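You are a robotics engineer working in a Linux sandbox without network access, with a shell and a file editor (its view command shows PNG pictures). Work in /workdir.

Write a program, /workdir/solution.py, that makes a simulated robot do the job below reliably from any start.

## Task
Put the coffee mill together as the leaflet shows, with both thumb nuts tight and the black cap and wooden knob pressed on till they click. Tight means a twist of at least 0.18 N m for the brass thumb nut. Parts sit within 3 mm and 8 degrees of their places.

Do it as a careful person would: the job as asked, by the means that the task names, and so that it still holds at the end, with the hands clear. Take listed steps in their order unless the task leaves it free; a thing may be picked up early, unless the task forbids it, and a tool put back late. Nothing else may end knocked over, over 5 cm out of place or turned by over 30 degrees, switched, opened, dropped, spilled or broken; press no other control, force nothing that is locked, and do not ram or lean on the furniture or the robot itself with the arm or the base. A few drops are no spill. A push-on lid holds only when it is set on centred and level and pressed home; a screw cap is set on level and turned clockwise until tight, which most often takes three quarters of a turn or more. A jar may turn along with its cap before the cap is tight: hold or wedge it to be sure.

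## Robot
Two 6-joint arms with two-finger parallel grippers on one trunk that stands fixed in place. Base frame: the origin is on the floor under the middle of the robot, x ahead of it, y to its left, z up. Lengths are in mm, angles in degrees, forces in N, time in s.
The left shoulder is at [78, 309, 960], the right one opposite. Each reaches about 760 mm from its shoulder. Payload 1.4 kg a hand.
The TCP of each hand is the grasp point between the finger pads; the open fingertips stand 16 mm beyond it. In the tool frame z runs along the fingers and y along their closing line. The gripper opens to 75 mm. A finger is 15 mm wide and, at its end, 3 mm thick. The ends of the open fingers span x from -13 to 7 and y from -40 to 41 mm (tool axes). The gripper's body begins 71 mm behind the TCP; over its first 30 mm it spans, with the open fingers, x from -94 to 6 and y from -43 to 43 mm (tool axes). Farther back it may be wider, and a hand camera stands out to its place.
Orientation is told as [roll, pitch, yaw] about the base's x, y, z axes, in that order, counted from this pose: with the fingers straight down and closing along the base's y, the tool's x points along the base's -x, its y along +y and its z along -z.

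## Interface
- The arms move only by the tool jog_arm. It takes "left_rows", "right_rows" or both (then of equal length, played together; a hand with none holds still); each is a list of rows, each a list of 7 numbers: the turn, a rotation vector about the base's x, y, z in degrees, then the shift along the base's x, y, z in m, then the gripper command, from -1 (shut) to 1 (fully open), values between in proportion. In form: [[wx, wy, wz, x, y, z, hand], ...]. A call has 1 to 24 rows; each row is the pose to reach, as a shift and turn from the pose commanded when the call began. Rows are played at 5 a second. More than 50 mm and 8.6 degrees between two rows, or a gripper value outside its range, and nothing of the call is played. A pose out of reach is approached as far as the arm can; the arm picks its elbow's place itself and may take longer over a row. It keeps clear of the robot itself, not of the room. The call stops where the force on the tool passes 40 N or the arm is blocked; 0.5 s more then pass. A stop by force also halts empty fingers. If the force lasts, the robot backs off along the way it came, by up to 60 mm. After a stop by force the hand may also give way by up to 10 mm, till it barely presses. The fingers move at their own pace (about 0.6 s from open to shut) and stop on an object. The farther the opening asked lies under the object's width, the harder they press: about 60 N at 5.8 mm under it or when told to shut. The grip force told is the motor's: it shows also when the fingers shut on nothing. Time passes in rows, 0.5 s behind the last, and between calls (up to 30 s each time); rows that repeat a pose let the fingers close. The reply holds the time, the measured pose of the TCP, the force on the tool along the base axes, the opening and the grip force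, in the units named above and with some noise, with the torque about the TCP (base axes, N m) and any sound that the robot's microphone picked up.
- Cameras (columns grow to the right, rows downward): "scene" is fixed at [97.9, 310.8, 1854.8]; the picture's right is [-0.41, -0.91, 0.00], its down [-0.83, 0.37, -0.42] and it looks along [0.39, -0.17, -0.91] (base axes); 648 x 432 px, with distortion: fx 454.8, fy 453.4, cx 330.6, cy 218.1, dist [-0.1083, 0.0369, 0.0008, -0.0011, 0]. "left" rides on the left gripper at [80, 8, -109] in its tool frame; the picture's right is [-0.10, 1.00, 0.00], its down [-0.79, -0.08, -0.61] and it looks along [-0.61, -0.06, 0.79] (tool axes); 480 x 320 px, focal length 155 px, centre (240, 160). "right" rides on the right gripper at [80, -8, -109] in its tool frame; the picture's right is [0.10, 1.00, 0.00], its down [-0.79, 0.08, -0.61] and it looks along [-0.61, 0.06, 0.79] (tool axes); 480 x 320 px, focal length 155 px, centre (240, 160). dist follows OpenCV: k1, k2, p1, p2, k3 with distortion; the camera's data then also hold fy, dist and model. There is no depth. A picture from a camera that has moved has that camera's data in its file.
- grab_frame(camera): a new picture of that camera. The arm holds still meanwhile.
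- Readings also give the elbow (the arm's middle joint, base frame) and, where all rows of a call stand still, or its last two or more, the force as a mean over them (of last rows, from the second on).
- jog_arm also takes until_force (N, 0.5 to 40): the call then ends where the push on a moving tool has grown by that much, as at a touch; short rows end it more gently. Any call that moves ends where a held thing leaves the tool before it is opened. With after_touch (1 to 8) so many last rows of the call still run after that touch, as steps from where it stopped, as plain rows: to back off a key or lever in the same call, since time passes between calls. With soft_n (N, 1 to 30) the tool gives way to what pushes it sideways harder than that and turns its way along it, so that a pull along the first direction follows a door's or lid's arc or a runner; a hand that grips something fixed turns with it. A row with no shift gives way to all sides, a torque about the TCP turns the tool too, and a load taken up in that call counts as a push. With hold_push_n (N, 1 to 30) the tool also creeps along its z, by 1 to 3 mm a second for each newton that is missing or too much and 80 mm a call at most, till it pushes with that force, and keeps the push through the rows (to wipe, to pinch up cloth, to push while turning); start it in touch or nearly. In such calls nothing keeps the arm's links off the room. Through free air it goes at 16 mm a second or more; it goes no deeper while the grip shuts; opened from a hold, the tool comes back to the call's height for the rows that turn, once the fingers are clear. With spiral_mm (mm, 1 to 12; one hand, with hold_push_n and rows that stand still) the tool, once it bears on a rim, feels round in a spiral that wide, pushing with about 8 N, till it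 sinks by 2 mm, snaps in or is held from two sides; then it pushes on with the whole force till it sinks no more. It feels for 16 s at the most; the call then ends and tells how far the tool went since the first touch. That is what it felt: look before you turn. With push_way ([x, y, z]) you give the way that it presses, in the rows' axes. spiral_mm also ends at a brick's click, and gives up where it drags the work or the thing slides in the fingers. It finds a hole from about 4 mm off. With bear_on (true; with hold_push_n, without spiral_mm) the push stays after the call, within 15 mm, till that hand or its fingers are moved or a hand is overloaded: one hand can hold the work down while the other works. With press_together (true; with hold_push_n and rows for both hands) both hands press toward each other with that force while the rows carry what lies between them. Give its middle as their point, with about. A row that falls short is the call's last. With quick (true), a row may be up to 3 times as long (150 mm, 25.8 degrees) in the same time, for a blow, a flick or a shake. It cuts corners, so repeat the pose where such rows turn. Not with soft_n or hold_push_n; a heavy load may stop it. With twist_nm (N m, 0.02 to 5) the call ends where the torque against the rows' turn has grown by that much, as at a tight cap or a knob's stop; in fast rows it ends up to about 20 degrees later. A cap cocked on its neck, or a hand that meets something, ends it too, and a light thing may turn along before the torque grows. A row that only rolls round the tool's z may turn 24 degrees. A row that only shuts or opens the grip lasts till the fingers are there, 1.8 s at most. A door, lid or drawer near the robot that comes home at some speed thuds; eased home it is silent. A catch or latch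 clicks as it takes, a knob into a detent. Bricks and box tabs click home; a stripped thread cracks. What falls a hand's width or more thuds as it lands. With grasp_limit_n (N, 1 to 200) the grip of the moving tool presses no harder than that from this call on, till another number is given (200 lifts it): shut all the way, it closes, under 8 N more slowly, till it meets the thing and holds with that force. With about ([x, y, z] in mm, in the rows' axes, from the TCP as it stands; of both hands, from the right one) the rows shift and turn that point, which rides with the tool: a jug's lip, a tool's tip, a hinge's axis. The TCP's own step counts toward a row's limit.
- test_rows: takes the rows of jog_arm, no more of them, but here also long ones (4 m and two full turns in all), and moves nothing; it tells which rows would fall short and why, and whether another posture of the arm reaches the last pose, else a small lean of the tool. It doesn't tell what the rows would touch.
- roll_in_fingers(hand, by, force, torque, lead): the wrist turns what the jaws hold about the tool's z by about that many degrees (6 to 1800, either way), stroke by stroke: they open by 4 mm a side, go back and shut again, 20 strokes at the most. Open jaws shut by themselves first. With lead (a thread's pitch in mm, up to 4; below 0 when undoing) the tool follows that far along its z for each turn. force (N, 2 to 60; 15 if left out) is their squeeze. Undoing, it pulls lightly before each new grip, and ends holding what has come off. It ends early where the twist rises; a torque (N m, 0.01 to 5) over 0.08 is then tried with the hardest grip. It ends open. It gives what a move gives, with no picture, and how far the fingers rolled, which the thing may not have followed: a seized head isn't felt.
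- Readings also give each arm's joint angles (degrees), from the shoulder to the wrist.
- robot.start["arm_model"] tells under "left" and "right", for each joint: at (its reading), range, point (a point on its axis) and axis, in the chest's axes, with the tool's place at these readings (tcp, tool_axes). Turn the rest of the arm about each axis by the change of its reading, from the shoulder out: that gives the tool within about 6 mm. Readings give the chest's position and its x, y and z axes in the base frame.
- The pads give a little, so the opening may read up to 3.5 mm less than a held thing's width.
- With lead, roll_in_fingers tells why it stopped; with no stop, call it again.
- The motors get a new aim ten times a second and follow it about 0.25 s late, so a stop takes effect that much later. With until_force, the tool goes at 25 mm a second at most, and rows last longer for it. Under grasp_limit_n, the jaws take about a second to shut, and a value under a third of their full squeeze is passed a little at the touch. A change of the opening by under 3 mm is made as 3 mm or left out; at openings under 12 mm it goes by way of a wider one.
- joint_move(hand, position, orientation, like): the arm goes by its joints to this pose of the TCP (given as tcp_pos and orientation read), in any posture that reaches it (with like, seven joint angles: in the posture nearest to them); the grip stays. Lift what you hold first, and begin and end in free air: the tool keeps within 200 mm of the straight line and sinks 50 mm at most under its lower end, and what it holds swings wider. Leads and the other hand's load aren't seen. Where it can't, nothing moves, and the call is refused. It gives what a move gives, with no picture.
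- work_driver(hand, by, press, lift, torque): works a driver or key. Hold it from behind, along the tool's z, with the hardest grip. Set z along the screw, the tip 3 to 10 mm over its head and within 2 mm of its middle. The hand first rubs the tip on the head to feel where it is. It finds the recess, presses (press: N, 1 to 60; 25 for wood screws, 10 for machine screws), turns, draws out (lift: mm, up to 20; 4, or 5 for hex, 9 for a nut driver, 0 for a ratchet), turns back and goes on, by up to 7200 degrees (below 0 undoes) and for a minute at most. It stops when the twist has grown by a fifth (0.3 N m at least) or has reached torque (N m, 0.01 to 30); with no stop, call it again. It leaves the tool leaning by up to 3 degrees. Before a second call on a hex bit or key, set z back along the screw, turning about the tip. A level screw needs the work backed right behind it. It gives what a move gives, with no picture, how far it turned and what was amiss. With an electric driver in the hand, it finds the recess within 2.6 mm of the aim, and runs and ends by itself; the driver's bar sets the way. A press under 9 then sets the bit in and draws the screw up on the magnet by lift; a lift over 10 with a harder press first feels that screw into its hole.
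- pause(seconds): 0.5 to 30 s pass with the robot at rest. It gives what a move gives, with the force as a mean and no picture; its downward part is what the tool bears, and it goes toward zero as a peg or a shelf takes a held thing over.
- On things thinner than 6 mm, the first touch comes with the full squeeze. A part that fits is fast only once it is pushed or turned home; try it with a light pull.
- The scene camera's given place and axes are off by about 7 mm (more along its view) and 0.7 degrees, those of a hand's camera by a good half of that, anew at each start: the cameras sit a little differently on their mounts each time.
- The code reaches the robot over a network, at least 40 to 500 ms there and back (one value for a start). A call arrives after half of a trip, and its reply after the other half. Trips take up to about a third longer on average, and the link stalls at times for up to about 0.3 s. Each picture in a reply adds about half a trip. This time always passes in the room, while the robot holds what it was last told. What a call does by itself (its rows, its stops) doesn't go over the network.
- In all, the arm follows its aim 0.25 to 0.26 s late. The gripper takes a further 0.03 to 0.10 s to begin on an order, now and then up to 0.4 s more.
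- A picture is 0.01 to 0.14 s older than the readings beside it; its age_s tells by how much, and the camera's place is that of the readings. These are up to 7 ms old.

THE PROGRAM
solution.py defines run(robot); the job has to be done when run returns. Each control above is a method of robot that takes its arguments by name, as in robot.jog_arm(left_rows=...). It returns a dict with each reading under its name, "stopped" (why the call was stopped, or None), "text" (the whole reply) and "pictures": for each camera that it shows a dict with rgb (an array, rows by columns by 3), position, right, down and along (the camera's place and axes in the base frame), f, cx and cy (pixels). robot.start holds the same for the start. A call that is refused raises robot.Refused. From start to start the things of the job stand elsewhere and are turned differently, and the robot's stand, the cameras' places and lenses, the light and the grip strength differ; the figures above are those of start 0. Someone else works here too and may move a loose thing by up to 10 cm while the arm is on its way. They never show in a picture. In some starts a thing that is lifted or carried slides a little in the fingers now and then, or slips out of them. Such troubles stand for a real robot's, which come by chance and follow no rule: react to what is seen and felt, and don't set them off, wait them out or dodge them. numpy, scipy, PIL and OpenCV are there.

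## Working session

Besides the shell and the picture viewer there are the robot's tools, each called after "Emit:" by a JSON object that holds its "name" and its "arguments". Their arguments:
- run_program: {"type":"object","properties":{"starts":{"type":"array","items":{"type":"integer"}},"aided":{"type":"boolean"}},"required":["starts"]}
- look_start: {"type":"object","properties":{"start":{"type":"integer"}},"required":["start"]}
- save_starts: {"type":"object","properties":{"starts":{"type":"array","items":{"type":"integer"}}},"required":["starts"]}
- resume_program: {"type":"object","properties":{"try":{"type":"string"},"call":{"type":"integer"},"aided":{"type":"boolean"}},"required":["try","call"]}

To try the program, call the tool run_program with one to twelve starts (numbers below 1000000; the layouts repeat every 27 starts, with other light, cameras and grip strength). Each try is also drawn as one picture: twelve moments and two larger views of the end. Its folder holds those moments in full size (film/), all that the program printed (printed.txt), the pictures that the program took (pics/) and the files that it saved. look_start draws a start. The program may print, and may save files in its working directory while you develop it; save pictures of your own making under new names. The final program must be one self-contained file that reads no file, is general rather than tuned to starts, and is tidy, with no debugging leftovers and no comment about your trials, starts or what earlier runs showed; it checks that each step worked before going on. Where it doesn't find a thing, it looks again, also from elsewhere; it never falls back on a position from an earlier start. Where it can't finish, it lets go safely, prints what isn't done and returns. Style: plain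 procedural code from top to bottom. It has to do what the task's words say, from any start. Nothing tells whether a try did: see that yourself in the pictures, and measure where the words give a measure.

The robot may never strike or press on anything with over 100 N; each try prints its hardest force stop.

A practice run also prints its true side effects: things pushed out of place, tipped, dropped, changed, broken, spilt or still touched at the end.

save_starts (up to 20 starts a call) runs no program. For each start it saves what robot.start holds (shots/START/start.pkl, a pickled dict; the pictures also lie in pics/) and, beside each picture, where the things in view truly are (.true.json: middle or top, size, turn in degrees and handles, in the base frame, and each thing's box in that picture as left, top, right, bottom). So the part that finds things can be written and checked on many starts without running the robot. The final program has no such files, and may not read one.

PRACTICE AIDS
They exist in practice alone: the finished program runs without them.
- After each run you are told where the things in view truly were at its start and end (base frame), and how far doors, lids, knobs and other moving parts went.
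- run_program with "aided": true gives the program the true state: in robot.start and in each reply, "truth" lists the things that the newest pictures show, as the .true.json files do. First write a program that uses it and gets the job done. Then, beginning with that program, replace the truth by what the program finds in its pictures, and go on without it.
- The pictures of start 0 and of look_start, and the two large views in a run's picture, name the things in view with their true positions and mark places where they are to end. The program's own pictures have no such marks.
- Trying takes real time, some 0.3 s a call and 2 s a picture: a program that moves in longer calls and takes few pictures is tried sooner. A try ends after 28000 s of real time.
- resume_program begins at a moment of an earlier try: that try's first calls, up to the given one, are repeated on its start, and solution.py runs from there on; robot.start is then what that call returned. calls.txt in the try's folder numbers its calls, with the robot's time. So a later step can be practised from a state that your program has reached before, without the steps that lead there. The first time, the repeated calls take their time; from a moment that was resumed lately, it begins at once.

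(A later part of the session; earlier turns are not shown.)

View /workdir/v/a.png

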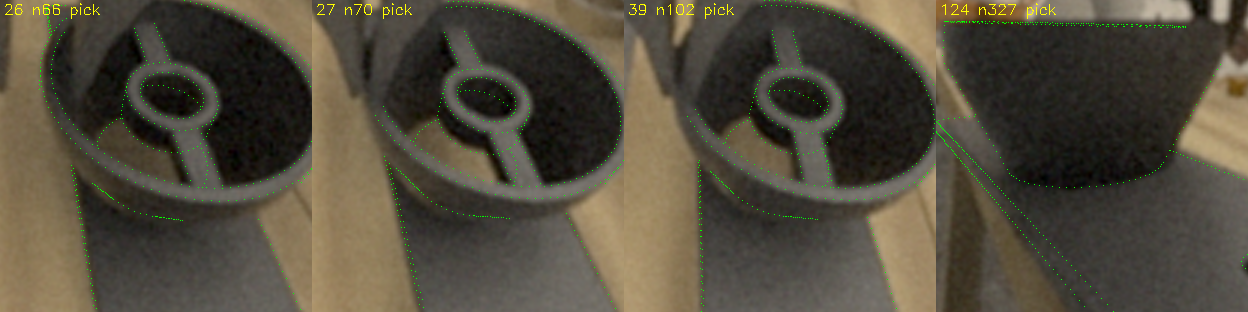

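```bash
cd /workdir && wc -l src/*.py && cat src/a_base.py src/b_shapes.py
```

```text
   220 src/a_base.py
   144 src/b_shapes.py
   250 src/c_motion.py
   210 src/d_vision.py
    57 src/dev.py
   177 src/e_survey.py
    29 src/ex1.py
    15 src/ex2.py
    11 src/ex3.py
    24 src/ex4.py
    15 src/ex5.py
   168 src/f_find.py
   114 src/g_plan.py
   279 src/h_handle.py
   225 src/i_steps.py
    59 src/j_main.py
    59 src/kin0.py
    86 src/vis0.py
  2142 total
"""Put the coffee mill together in the order of its leaflet.

The arms first calibrate themselves on the mill's fixed body and survey the table. Each part is then
found by fitting its outline to the hand cameras' pictures, lined up over its place under the eyes
of both hands, lowered, and checked. Lengths are in mm, angles in degrees, poses are 4x4 matrices.
"""
from itertools import product
from types import SimpleNamespace as Record

import cv2
import numpy as np
from scipy.optimize import least_squares
from scipy.spatial.transform import Rotation

HANDS = ("left", "right")
OTHER = {"left": "right", "right": "left"}
TABLE = 740.0
UP = np.array([0.0, 0.0, 1.0])
FINGERS_DOWN = np.diag([-1.0, 1.0, -1.0])

world = Record()
chance = np.random.default_rng(0)


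class Trouble(Exception):
    """A step did not work out."""


# ---------------------------------------------------------------- geometry

def unit(v):
    return v / (np.linalg.norm(v, axis=-1, keepdims=True) + 1e-12)


def wrap(angle, period=360.0):
    return (angle + period / 2) % period - period / 2


def heading(v):
    return np.degrees(np.arctan2(v[..., 1], v[..., 0]))


def turn(vector):
    return Rotation.from_rotvec(vector, degrees=True).as_matrix()


def turn_vector(R):
    return Rotation.from_matrix(R).as_rotvec(degrees=True)


def about(axis, angle):
    """Rotation matrices about the x (0), y (1) or z (2) axis."""
    a = np.radians(angle)
    i, j = (axis + 1) % 3, (axis + 2) % 3
    R = np.zeros(np.shape(a) + (3, 3))
    R[..., axis, axis] = 1
    R[..., i, i] = R[..., j, j] = np.cos(a)
    R[..., j, i], R[..., i, j] = np.sin(a), -np.sin(a)
    return R


def pose(R, p=(0, 0, 0)):
    T = np.zeros(np.broadcast_shapes(np.shape(R)[:-2], np.shape(p)[:-1]) + (4, 4))
    T[..., :3, :3], T[..., :3, 3], T[..., 3, 3] = R, p, 1
    return T


def shift(p):
    return pose(np.eye(3), p)


def raised(T, height):
    return shift(np.multiply.outer(height, UP)) @ T


def inverse(T):
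    return np.linalg.inv(T)


def apply(T, points):
    """Points (n, 3) under poses (..., 4, 4) give (..., n, 3); one point gives (..., 3)."""
    points = np.asarray(points, float)
    if points.ndim == 1:
        return T[..., :3, :3] @ points + T[..., :3, 3]
    return points @ np.swapaxes(T[..., :3, :3], -1, -2) + T[..., None, :3, 3]


def nudged(T, step):
    """T turned about its own origin by step[:3] and shifted by step[3:], in base axes."""
    return pose(turn(step[..., :3]) @ T[:3, :3], T[:3, 3] + step[..., 3:])


def difference(T, origin):
    turned = turn_vector(T[..., :3, :3] @ np.swapaxes(origin[..., :3, :3], -1, -2))
    return np.concatenate([turned, T[..., :3, 3] - origin[..., :3, 3]], -1)


def lean(T):
    return np.degrees(np.arccos(np.clip(T[..., 2, 2], -1, 1)))


def pointing(azimuth, tilt):
    """Tool axes with a level closing line, the fingers tilted from straight down toward azimuth."""
    return about(2, azimuth) @ about(1, -np.asarray(tilt)) @ FINGERS_DOWN


def grid(*axes):
    return np.array(list(product(*axes)), float)


# ---------------------------------------------------------------- arm model

SHOULDER = {"left": np.array([60.0, 300.0, 960.0]), "right": np.array([60.0, -300.0, 960.0])}
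LINKS = np.array([264.0, 252.24, 74.0])
SHOULDER_OUT, FOREARM_BEND = 20.0, 13.76
WRIST = np.array([-44.0, 0.0, -166.3])
JOINT_LOW = np.array([-100, -60, 18, -86, -80, -114])
JOINT_HIGH = np.array([100, 110, 168, 86, 80, 114])
JOINT_SIGNS = {"left": [-1, 1, 1, 1, 1, 1], "right": [1, 1, 1, 1, -1, -1]}
SAG = np.array([0, 0.042, 0.07, 0.3, 0.6, 0])
BACKLASH = np.array([0.14, 0.06, 0.02, 0.03, 0.1, 0.045])

# What calibration finds: joint zeros, turn and shift of the shoulder, shift of the tool, turn of the camera.
CAL_MEAN = np.array([-0.15, 0.37, -0.41, 0, 0, 0, 0, -0.5, 0, 0, 0, 0, -1.7, 0, -0.7, 0, 0.1, 0])
CAL_SPREAD = np.array([0.45, 0.35, 0.4, 2.5, 2.5, 2.8, 0.25, 0.3, 0.1, 2, 2, 1, 0.4, 0.4, 0.7, 0.3, 0.3, 0.3])


def link_angles(q):
    return np.radians(np.cumsum(q[..., 1:4], -1) - [0, FOREARM_BEND, 0])


def link_ends(hand, q):
    """Elbow, wrist pitch joint and wrist centre."""
    a, swing = link_angles(q), np.radians(q[..., :1])
    out, up = SHOULDER_OUT + np.cumsum(LINKS * np.sin(a), -1), np.cumsum(LINKS * np.cos(a), -1)
    return SHOULDER[hand] + np.stack([out * np.cos(swing), out * np.sin(swing), up], -1)


def forward(hand, q):
    """Tool pose for the joints swing, shoulder, elbow, wrist pitch, wrist side and roll."""
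    R = about(2, q[..., 0]) @ about(1, q[..., 1:4].sum(-1) - 180) @ about(0, q[..., 4])
    R = R @ about(2, q[..., 5]) @ FINGERS_DOWN
    return pose(R, link_ends(hand, q)[..., 2, :] - R @ WRIST)


def jacobian(hand, q, point=(0, 0, 0)):
    """Turn and shift of a point of the tool per degree of each joint."""
    return 100 * difference(forward(hand, q + 0.01 * np.eye(6)) @ shift(point), forward(hand, q) @ shift(point)).T


def joints(hand, T):
    """Joint angles for tool poses; out of reach the elbow comes out straight."""
    w = apply(T, WRIST) - SHOULDER[hand]
    swing = heading(w)
    R = about(2, -swing) @ T[..., :3, :3] @ FINGERS_DOWN
    pitch = np.arctan2(R[..., 0, 2], R[..., 2, 2])
    side, roll = -np.arcsin(np.clip(R[..., 1, 2], -1, 1)), np.arctan2(R[..., 1, 0], R[..., 1, 1])
    upper, fore, wrist = LINKS
    out = np.hypot(w[..., 0], w[..., 1]) - SHOULDER_OUT + wrist * np.sin(pitch)
    up = w[..., 2] + wrist * np.cos(pitch)
    bend = np.arccos(np.clip((out ** 2 + up ** 2 - upper ** 2 - fore ** 2) / (2 * upper * fore), -1, 1))
    shoulder = np.arctan2(out, up) - np.arctan2(fore * np.sin(bend), upper + fore * np.cos(bend))
    elbow = bend + np.radians(FOREARM_BEND)
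    return np.stack([swing, *np.degrees([shoulder, elbow, pitch + np.pi - shoulder - elbow, side, roll])], -1)


def joint_loads(q):
    """The torques (N m) that the arm's own weight puts on its joints."""
    a, side = link_angles(q), np.radians(q[..., 4])
    wrist = 0.6 * np.sin(a[..., 2]) * (1 + np.cos(side))
    elbow = wrist + 5.5 * np.sin(a[..., 1])
    shoulder = elbow + 9 * np.sin(a[..., 0])
    return np.stack([0 * side, shoulder, elbow, wrist, 0.6 * np.sin(side) * np.cos(a[..., 2]), 0 * side], -1)


def joint_error(cal, q, slack):
    """How far the links lie from the motors' readings."""
    return cal[:6] - BACKLASH * slack + SAG * joint_loads(q)


def shoulder_error(hand, cal):
    return pose(turn(cal[6:9]), cal[9:12] + SHOULDER[hand]) @ shift(-SHOULDER[hand])


def true_pose(hand, cal, q, slack):
    return shoulder_error(hand, cal) @ forward(hand, q + joint_error(cal, q, slack)) @ shift(cal[12:15])


def motor_angles(hand, T, slack=0.0):
    """The readings at which the tool truly stands at T."""
    cal = world.arm[hand].cal
    q = joints(hand, inverse(shoulder_error(hand, cal)) @ T @ shift(-cal[12:15]))
    return q - joint_error(cal, q - cal[:6], slack)


def joint_room(hand, T):
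    """Degrees left to the nearest joint limit; negative where T is out of reach."""
    q = motor_angles(hand, T)
    return np.minimum(q - JOINT_LOW, JOINT_HIGH - q).min(-1)


def tool(hand):
    arm = world.arm[hand]
    return true_pose(hand, arm.cal, arm.q, arm.slack)


def read_pose(reply, hand):
    R = Rotation.from_euler("xyz", reply[hand + "_orientation"], degrees=True).as_matrix()
    return pose(R @ FINGERS_DOWN, reply[hand + "_tcp_pos"])


def read_joints(reply, hand):
    """Joint angles from the pose and the angles read together, which evens out their rounding."""
    T = read_pose(reply, hand)
    q = joints(hand, T)
    told = (np.delete(reply[hand + "_joint angles"], 2) - [0, 0, 0, 0, 90, 0]) * JOINT_SIGNS[hand]
    J = jacobian(hand, q)
    return q + np.linalg.solve(J.T @ J + np.eye(6), told - q)


# ---------------------------------------------------------------- shapes of the things

def line(a, b, step=2.0):
    """Edge samples: rows of a point and the piece of edge that it stands for."""
    a, b = np.asarray(a, float), np.asarray(b, float)
    n = max(1, round(np.linalg.norm(b - a) / step))
    return np.c_[a + np.outer((np.arange(n) + 0.5) / n, b - a), np.tile((b - a) / n, (n, 1))]


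def polygon(corners, step=2.0):
    return np.vstack([line(a, b, step) for a, b in zip(corners, [*corners[1:], corners[0]])])


def circle(radius, centre, R=np.eye(3), step=2.0):
    n = int(2 * np.pi * radius / step) + 6
    spokes = R @ about(2, np.arange(n) * 360 / n)
    return np.c_[centre + radius * spokes[:, :, 0], spokes[:, :, 1] * 2 * np.pi * radius / n]


def hexagon(flats, z):
    return polygon(about(2, np.arange(6) * 60.0) @ [flats / 3 ** 0.5, 0, z], 1.2)


def shape(turned=(), boxes=(), marks=(), step=2.0):
    """A thing made of turned profiles (x, y, [(radius, z), ...]), boxes and lines on its faces."""
    edges, cones = list(marks), []
    for x, y, profile in turned:
        profile = np.array(profile, float)
        way = unit(np.diff(profile, axis=0))
        sharp = np.r_[True, (way[1:] * way[:-1]).sum(1) < 0.8, True]
        cones += [[x, y, *a, *b] for a, b in zip(profile, profile[1:])]
        edges += [circle(r, [x, y, z], step=step) for r, z in profile[sharp] if r > 0]
    for x0, x1, y0, y1, z0, z1 in boxes:
        corners = [(x0, y0), (x1, y0), (x1, y1), (x0, y1)]
        edges += [polygon([(*c, z) for c in corners], step) for z in (z0, z1)]
        edges += [line((*c, z0), (*c, z1), step) for c in corners]
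    edges, cones = np.vstack(edges), np.reshape(cones, (-1, 6))
    middle = (edges[:, :3].min(0) + edges[:, :3].max(0)) / 2
    return Record(edges=edges, cones=cones, walls=cones[cones[:, 5] > cones[:, 3] + 1.5],
                  boxes=np.reshape(boxes, (-1, 3, 2)).astype(float), middle=middle,
                  radius=np.linalg.norm(edges[:, :3] - middle, axis=1).max())


BODY_TOP, STUD_Y, STUD_TOP, CRANK_ARM = 77.0, 74.0, 102.5, 95.0
SHAPES = {
    "body": shape(
        [(0, y, [(3.2, BODY_TOP), (3.2, STUD_TOP), (0, STUD_TOP)]) for y in (STUD_Y, -STUD_Y)],
        [(-55.8, 55.8, -114.9, 114.9, 0, 8.2), (-48.8, 48.8, -93.8, 93.8, 53.5, BODY_TOP),
         (-44.6, 44.6, 29.3, 89.7, 8.2, 53.5), (-44.6, 44.6, -89.7, -29.3, 8.2, 53.5)],
        [circle(25.6, [0, 0, BODY_TOP]), polygon(grid((-48.8, 48.8), (-93.8, 93.8), [59])[[0, 1, 3, 2]], 3),
         polygon([(-45, -37, 21.6), (-45, -83.3, 21.6), (-45, -83.3, 42.1), (-45, -37, 42.1)], 3)]
        + [circle(5.2, [x, y, 9.7]) for x, y in product((-42.9, 42.9), (-103.8, 103.8))], step=3),
    "table": shape([], [(-250, 150, -600, 600, -0.5, 0)], step=12),
    "leaflet": shape([], [(0, 1, -210, 210, 0, 307)], step=6),
    "drawer": shape(
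        [], [(-39.5, 39.5, -27.4, 27.4, 0, 39.7), (-46.6, -40, -27.7, 27.7, 0, 41.5)],
        [polygon([(x, y, 39.7) for x, y in ((-36.2, -24.2), (36.2, -24.2), (36.2, 24.2), (-36.2, 24.2))])]
        + [circle(8.5, [x, 0, 22], about(1, 90)) for x in (-57.7, -64.7)]),
    "ring": shape([(0, 0, [(24.9, 0), (24.9, 17.3), (20.8, 17.3), (18.4, 9)])]),
    "spindle": shape([(0, 0, [(0, 0), (16.5, 0), (8.4, 21), (5.7, 21), (5.7, 79.5), (4.2, 79.5),
                              (4.2, 118), (3.4, 118), (3.4, 130.7), (0, 130.7)])]),
    "hopper": shape(
        [(0, 0, [(22.4, 4), (39.9, 35.5), (39.9, 45.5), (36.7, 45.5), (36.7, 36), (19, 4)]),
         (0, 0, [(13.5, 26), (13.5, 36.7), (9.3, 36.7)])],
        [(-87.9, 87.9, -27.8, 27.8, 0, 4)],
        [circle(3.8, [x, 0, 4]) for x in (STUD_Y, -STUD_Y)]
        + [line([14 * s, y, 36.7], [34 * s, y, 36.7]) for s, y in product((1, -1), (3.9, -3.9))]),
    "nut": shape([(0, 0, [(0, 0), (8.8, 0), (8.8, 5.7), (14.7, 5.7), (14.7, 17.6), (0, 17.6)])],
                 marks=[circle(3, [0, 0, 17.6])]),
    "bush": shape([(0, 0, [(0, 0), (8.9, 0), (8.9, 12), (13.2, 12), (13.2, 17.7), (0, 17.7)])],
                  marks=[circle(6.3, [0, 0, 17.7])]),
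    "lid": shape([(0, 0, [(0, 0), (35, 0), (35, 5), (39.8, 5), (39.8, 8), (14.8, 8.4), (14.8, 22.5), (0, 22.5)])],
                 marks=[circle(7.1, [0, 0, 22.5])]),
    "dial": shape([(0, 0, [(0, 0), (23.7, 0), (23.7, 8.1), (11.9, 8.1), (11.9, 17.5), (0, 17.5)])],
                  marks=[circle(4.5, [0, 0, 17.5])]),
    "crank": shape([(0, 0, [(0, 0), (12.8, 0), (12.8, 16.7), (0, 16.7)]),
                    (CRANK_ARM, 0, [(3.9, 5), (3.9, 28.8), (0, 29.3)])],
                   [(10, 103.5, -7.8, 7.8, 0, 5)], [circle(4.6, [0, 0, 16.7])]),
    "cap": shape([(0, 0, [(0, 0), (12.8, 0), (12.8, 15), (10.8, 19), (0, 19)])]),
    "knob": shape([(0, 0, [(0, 0), (13.9, 0.4), (13.9, 35.4), (11.6, 39.1), (0, 39.1)])],
                  marks=[circle(4.2, [0, 0, 0])]),
}


def thing(name, kind, T, state="loose"):
    """state is one of fixed, loose, lost, held, placed and fitted."""
    return Record(name=name, kind=kind, shape=SHAPES[kind], T=T, state=state)


def outline(form, eye):
    """Edge samples of a shape together with its silhouette as seen from eye."""
    edges = [form.edges]
    for x, y, r0, z0, r1, z1 in form.walls:
        cosine = (r0 + (r1 - r0) * (eye[2] - z0) / (z1 - z0)) / (np.hypot(eye[0] - x, eye[1] - y) + 1e-9)
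        if abs(cosine) < 1:
            for a in np.arctan2(eye[1] - y, eye[0] - x) + np.array([1, -1]) * np.arccos(cosine):
                edges.append(line(*[[x + r * np.cos(a), y + r * np.sin(a), z] for r, z in ((r0, z0), (r1, z1))]))
    return np.vstack(edges)


def hidden_by(item, points, eye):
    """Which points have the item between themselves and the eye."""
    to_item, form = inverse(item.T), item.shape
    P = apply(to_item, points)
    D = apply(to_item, eye) - P
    far = np.linalg.norm(D, axis=1, keepdims=True)
    D = D / far + 1e-9
    near = np.linalg.norm(np.cross(form.middle - P, D), axis=1) < form.radius + 1
    if not near.any():
        return near
    P, D, far = P[near], D[near], far[near]
    hit = np.zeros(len(P), bool)
    for box in form.boxes:
        t = (box - P[:, :, None]) / D[:, :, None]
        enter, leave = t.min(2).max(1), t.max(2).min(1)
        hit |= (leave > enter + 0.2) & (leave > 1) & (enter < far[:, 0])
    x, y, r0, z0, r1, z1 = form.cones.T
    height = np.where(z1 == z0, 1e-3, z1 - z0)
    px, py, pz, slope = P[:, :1] - x, P[:, 1:2] - y, P[:, 2:] - z0, (r1 - r0) / height
    r, dr = r0 + slope * pz, slope * D[:, 2:]
    a, b = D[:, :1] ** 2 + D[:, 1:2] ** 2 - dr ** 2, px * D[:, :1] + py * D[:, 1:2] - r * dr
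    root = b * b - a * (px ** 2 + py ** 2 - r ** 2)
    for sign in (1, -1):
        t = (sign * np.sqrt(np.abs(root)) - b) / a
        along = (pz + t * D[:, 2:]) / height
        hit |= ((root > 0) & (t > 1) & (t < far) & (along >= 0) & (along <= 1)).any(1)
    near[near] = hit
    return near


def distance_to(item, points):
    """Distance of points (..., 3) from an item, whose hollows count as filled."""
    to_item, form = inverse(item.T), item.shape
    local = points @ to_item[:3, :3].T + to_item[:3, 3]
    distance = np.linalg.norm(local - form.middle, axis=-1) - form.radius
    near = distance < 70
    P = local[near]
    beyond = [np.maximum(box[:, 0] - P, P - box[:, 1]) for box in form.boxes]
    beyond += [np.c_[np.hypot(P[:, 0] - x, P[:, 1] - y) - np.interp(P[:, 2], (z0, z1), (r0, r1)),
                     np.maximum(z0 - P[:, 2], P[:, 2] - z1)] for x, y, r0, z0, r1, z1 in form.walls]
    distance[near] = np.min([np.linalg.norm(np.maximum(b, 0), axis=1) + np.minimum(b.max(1), 0) for b in beyond], 0)
    return distance
```

```bash
cd /workdir && cat src/c_motion.py
```

```text
# ---------------------------------------------------------------- keeping clear

# Balls (x, y, z, radius) in the tool frame that cover one finger and the rest of the hand.
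FINGER_BALLS = np.array([
    (5.5, 1.2, 13.5, 2), (-1, 1.2, 13.5, 2), (5, 2, 6, 2.5), (-8, 2, 6, 2.5), (-1, 2, 4, 2.5),
    (4.5, 2.5, -2, 3), (-14, 2.5, -2, 3), (-5, 3, -5, 3), (4, 3.5, -12, 4), (-20, 3.5, -12, 4),
    (-8, 4, -16, 5), (2, 6, -24, 6), (-26, 5, -24, 6), (0, 9, -37, 9), (-17, 8, -33, 9), (-35, 7, -38, 9),
    (-3, 13, -57, 14), (-26, 12, -54, 14), (-50, 10, -54, 12), (-70, 10, -62, 11), (-86, 10, -66, 10)])
HAND_BALLS = np.array(
    [(x, y, -83, 17) for x, y in product((-8, -32, -56, -80), (-29, 0, 29))]
    + [(-44, 0, z, 34) for z in (-110, -140, -175)]
    + [(-80, 0, -110, 20), (10, 0, -128, 9), (35, 0, -126, 9), (60, 0, -124, 9)])
PAD = np.array([1.5, 0.0, 6.0])
CAMERA_BALL = {"left": (88, 9, -122, 14), "right": (88, -9, -122, 14)}


def block(T, *box):
    return Record(shape=shape(boxes=[box], step=20), T=T)


def balls(hand, T, opening, load=None):
    """Centres and radii of balls round the forearm, the hand and its load (part, pose in the tool)."""
    finger = FINGER_BALLS + [0, opening / 2, 0, 0]
    finger[:, 3] -= np.clip(7 + finger[:, 2] / 5, 0, 9)  # The fingertips may come closer to things than the rest.
    local = np.vstack([finger, finger * [1, -1, 1, 1], HAND_BALLS, CAMERA_BALL[hand]])
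    if load:
        points = apply(load[1], outline(load[0].shape, np.array([1e3, 0, 0]))[::5, :3])
        local = np.vstack([local, np.c_[points, np.zeros(len(points))]])
    q = joints(hand, T)
    elbow, pitch_joint, wrist = np.moveaxis(link_ends(hand, q), -2, 0)
    motor = wrist + 62 * (about(2, q[..., 0]) @ about(1, q[..., 1:4].sum(-1) - 180))[..., 0]
    links = np.stack([motor] + [pitch_joint + k * (elbow - pitch_joint) for k in (0, 0.2, 0.4, 0.7)], -2)
    return np.concatenate([apply(T, local[:, :3]), links], -2), np.r_[local[:, 3], [42] * 5]


def clearance(hand, T, opening, load=None, ignore=(), other_arm=True):
    """Least distance between the arm at poses T and everything known in the room."""
    centres, radii = balls(hand, T, opening, load)
    gaps = [distance_to(item, centres) - (6 if item.kind == "leaflet" else 0) for item in world.things.values()
            if item.state != "held" and item.name not in ignore]
    gaps += [distance_to(item, centres) for item in world.room.values()]
    gap = (np.min(gaps + [centres[..., 2] - TABLE], 0) - radii).min(-1)
    if other_arm:
        other = world.arm[OTHER[hand]]
        for centre, radius in zip(*balls(OTHER[hand], tool(OTHER[hand]), other.opening)):
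            gap = np.minimum(gap, (np.linalg.norm(centres - centre, axis=-1) - radii).min(-1) - radius - 15)
        if other.load:
            gap = np.minimum(gap, (distance_to(other.load[0], centres) - radii).min(-1) - 10)
    return gap


# ---------------------------------------------------------------- moving

STIFFNESS = np.radians([80, 80, 80, 10, 5, 5])  # N m for each degree between command and joint.

# Friction holds a joint back by so many degrees, and by so many more for each N m of load.
FRICTION = np.array([[0.25, 0.28, 0.3, 0.5, 0.53, 0.55], [0, 0.098, 0.085, 0.45, 0.42, 0]])

# Learned while moving: each joint's share of that friction, its uncompensated share of load, and the weight held.
DRAG_MEAN = np.r_[[1.0] * 6, 0, -0.035, -0.025, -0.022, -0.07, 0, 0]
DRAG_SPREAD = np.r_[[0.25] * 6, [0.02] * 6, 0.3]
LAG_SCATTER = np.array([0.2, 0.25, 0.3, 0.2, 0.13, 0.13])

# A pulse moves a joint by the gain times what it has beyond the friction, give or take the scatter.
PULSE_GAIN = np.array([0.25, 0.6, 0.5, 0.4, 0.3, 0.3])
PULSE_SCATTER = np.array([0.05, 0.15, 0.15, 0.05, 0.05, 0.1])


def take_readings(reply):
    world.reply = reply
    world.heard += str(reply.get("heard", ""))
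    for hand, arm in world.arm.items():
        q = read_joints(reply, hand)
        arm.slack = np.clip(arm.slack + (q - arm.q) / 0.2, -1, 1)
        arm.q, arm.width = q, reply[hand + "_gripper_width"]
        if arm.load:
            arm.load[0].T = tool(hand) @ arm.load[1]


def hold_still(hand):
    """Command the pose that the arm is at, so that the commanded pose is known again."""
    position, orientation = (world.reply[hand + key] for key in ("_tcp_pos", "_orientation"))
    world.arm[hand].command = world.arm[hand].q
    take_readings(world.robot.joint_move(hand=hand, position=position, orientation=orientation))


def play(hand, commands, **options):
    """Send joint commands as rows, splitting steps that are too long for one row."""
    arm = world.arm[hand]
    steps = [arm.command]
    for q in commands:
        step = difference(forward(hand, q), forward(hand, steps[-1]))
        pieces = int(max(np.linalg.norm(step[:3]) / 8, np.linalg.norm(step[3:]) / 46)) + 1
        steps += list(np.linspace(steps[-1], q, pieces + 1)[1:])
    for first in range(1, len(steps), 24):
        batch, origin = steps[first:first + 24], forward(hand, arm.command)
        rows = [[*(difference(forward(hand, q), origin) / [1, 1, 1, 1e3, 1e3, 1e3]).tolist(),
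                 float(np.clip(arm.opening / 37.5 - 1, -1, 1))] for q in batch]
        take_readings(world.robot.jog_arm(**{hand + "_rows": rows}, **options))
        arm.command = batch[-1]
        reason = world.reply["stopped"] or "".join(str(v) for key, v in world.reply.items() if "out of reach" in key)
        if reason:
            hold_still(hand)
            raise Trouble(f"the {hand} arm was stopped: {reason}")


def strain(hand, q, force, point=PAD):
    """How far beyond q to command the joints for a point of the tool to exert a force (N)."""
    return np.degrees(force) / 1000 @ jacobian(hand, q, point)[3:] / STIFFNESS


def lag_terms(hand, q, way):
    """The matrix that turns the arm's drag into how far its joints, moving in these ways, trail their commands."""
    load, loads = world.arm[hand].load, joint_loads(q)
    carried = strain(hand, q, UP, apply(load[1], load[0].shape.middle)) if load else np.zeros(6)
    return np.c_[np.diag(way * (FRICTION[0] + FRICTION[1] * np.abs(loads))), np.diag(loads / STIFFNESS), carried]


def command_for(hand, q, way=0):
    return q + lag_terms(hand, q, way) @ world.arm[hand].drag


def at_rest(hand):
    """The command under which the arm stays where it is and presses on nothing."""
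    return command_for(hand, world.arm[hand].q)


def learn_drag(hand):
    """Refine the drag by the lag at the end of a move through free air."""
    arm = world.arm[hand]
    terms = lag_terms(hand, arm.q, arm.way)
    for j in np.flatnonzero(arm.way):
        surprise, reach = arm.command[j] - arm.q[j] - terms[j] @ arm.drag, arm.drag_doubt @ terms[j]
        gain = reach / max(terms[j] @ reach + LAG_SCATTER[j] ** 2, surprise ** 2 / 4)
        arm.drag, arm.drag_doubt = arm.drag + gain * surprise, arm.drag_doubt - np.outer(gain, reach)


def set_fingers(hand, opening, force=200):
    if world.arm[hand].opening == 0:
        play(hand, [at_rest(hand)])
    world.arm[hand].opening = opening
    play(hand, [at_rest(hand)] * 4, grasp_limit_n=force)


def follow(hand, poses, rest=2, push=0.0):
    """Lead the tool through true poses, commanding each joint ahead by what friction holds back."""
    arm = world.arm[hand]
    wanted = motor_angles(hand, np.asarray(poses))
    way, commands = np.zeros(6), []
    for q, step in zip(wanted, np.diff(np.vstack([arm.q - BACKLASH * arm.slack, wanted]), axis=0)):
        way = np.clip(way + step / 0.25, -1, 1)
        commands.append(command_for(hand, q + BACKLASH * way, way) + strain(hand, q, -push * UP))
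    before = np.vstack([arm.q, wanted])[-8:]
    play(hand, commands + commands[-1:] * rest)
    arm.way = np.trunc(way) * (way * step > 0.05) * ((way * (arm.q - before)).max(0) > 0.5)


def pulse(hand, change, J):
    """Move the fewest joints that give a small change, by a short pulse that avoids their stick-slip."""
    arm, J = world.arm[hand], J * grid(*[(0, 1)] * 6)[1:, None]
    steps = np.linalg.pinv(J, 1e-2) @ change
    miss = (((J @ steps[..., None])[..., 0] - change) ** 2).sum(1)
    miss += ((J * (PULSE_SCATTER + 0.2 * np.abs(steps[:, None]))) ** 2).sum((1, 2))
    step = np.clip(steps[miss.argmin()], -1, 1).round(3)
    way, link = np.sign(step), arm.q - BACKLASH * arm.slack
    side = (way > 0).astype(int), np.arange(6)
    start = np.where(way == 0, arm.q, link + 2 * BACKLASH * way)
    beyond = way * arm.pulse[side] + np.tanh(2 * step) / 2 / PULSE_GAIN + step * np.abs(step) / 2
    play(hand, [command_for(hand, start, 1.2 * way) + beyond, command_for(hand, start) + np.clip(step, -0.3, 0.3)])
    made = arm.q - BACKLASH * arm.slack - link
    PULSES.append((hand, step, made, arm.pulse[side], arm.q))  #D
    stuck = way * made < 0.02 * way ** 2
    arm.pulse[side] += np.clip(0.4 * way * (step - made) / PULSE_GAIN, -0.25, 0.15) + 0.1 * stuck
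    arm.pulse = np.clip(arm.pulse, -0.7, 1.2)


def settle(hand, T, point=PAD, gauge=np.diag([0.9, 0.9, 0.9, 1.2, 1.2, 1.2])):
    """Bring the tool to rest at T; gauge turns the miss at one of its points into shares of what is allowed."""
    world.arm[hand].pulse *= 0.6
    for _ in range(10):
        miss = gauge @ difference(T @ shift(point), tool(hand) @ shift(point))
        if np.abs(miss).max() < 1:
            break
        pulse(hand, miss, gauge @ jacobian(hand, world.arm[hand].q, point))


def straight(start, end, step=30.0):
    change = difference(end, start)
    n = int(max(np.linalg.norm(change[:3]) / 7, np.linalg.norm(change[3:]) / step)) + 1
    return nudged(start, np.outer(np.arange(1, n + 1) / n, change))


def glide(hand, end, step=6.0):
    follow(hand, straight(tool(hand), end, step))


def swing(hand, start, end):
    """Poses from start to end on an arc about the shoulder."""
    frames = [pose(about(2, heading(T[:3, 3] - SHOULDER[hand])), SHOULDER[hand]) for T in (start, end)]
    a, b = inverse(frames[0]) @ start, inverse(frames[1]) @ end
    roll = [joints(hand, T)[5] for T in (start, end)]
    a, b = a @ pose(about(2, roll[0])), b @ pose(about(2, roll[1]))
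    change, sweep = difference(b, a), difference(frames[1], frames[0])
    n = int(max(np.linalg.norm(change[:3]) / 6, np.linalg.norm(change[3:]) / 30, abs(sweep[2]) / 3.5,
                abs(roll[1] - roll[0]) / 7)) + 1
    k = np.arange(1, n + 1) / n
    spin = pose(about(2, -roll[0] - k * (roll[1] - roll[0])))
    return nudged(frames[0], np.outer(k, sweep)) @ nudged(a, np.outer(k, change)) @ spin


def route(hand, end):
    """The lowest path to end that stays in reach and clear of everything, or None."""
    arm, start = world.arm[hand], tool(hand)
    opening = max(arm.opening, arm.width)
    ends = np.array([start, end])
    at_ends = clearance(hand, ends, opening, arm.load)
    least_room = min(0, joint_room(hand, ends).min()) - 1
    for inward, height in product((0, 50, 110, 180), (0, 820, 860, 900, 940, 980, 1020, 1060)):
        vias = []
        for T in ends:
            out = (T[:3, 3] - SHOULDER[hand]) * [1, 1, 0]
            back = np.clip(np.linalg.norm(out) - 280, 0, inward)
            vias.append(shift(max(height - T[2, 3], 0) * UP - back * unit(out)) @ T)
        path = np.concatenate([straight(start, vias[0]), swing(hand, *vias), straight(vias[1], end)])
        if joint_room(hand, path).min() < least_room:
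            continue
        from_ends = np.linalg.norm(path[:, None, :3, 3] - ends[:, :3, 3], axis=2)
        needed = np.minimum((at_ends - 2 + 0.12 * from_ends).min(1), 22)
        if np.all(clearance(hand, path, opening, arm.load) > needed):
            return path
    return None


def travel(hand, *ends):
    """Go to the first of the poses to which there is a clear way."""
    for end in ends:
        path = route(hand, end)
        if path is not None:
            follow(hand, path, rest=3)
            return learn_drag(hand)
    raise Trouble(f"the {hand} arm has no clear way")


def park(hand):
    azimuth = 25 if hand == "left" else -25
    T = pose(pointing(azimuth, 10), SHOULDER[hand] + about(2, azimuth) @ [250, 0, 30])
    if np.abs(difference(T, tool(hand))).max() > 15:
        travel(hand, T)
```

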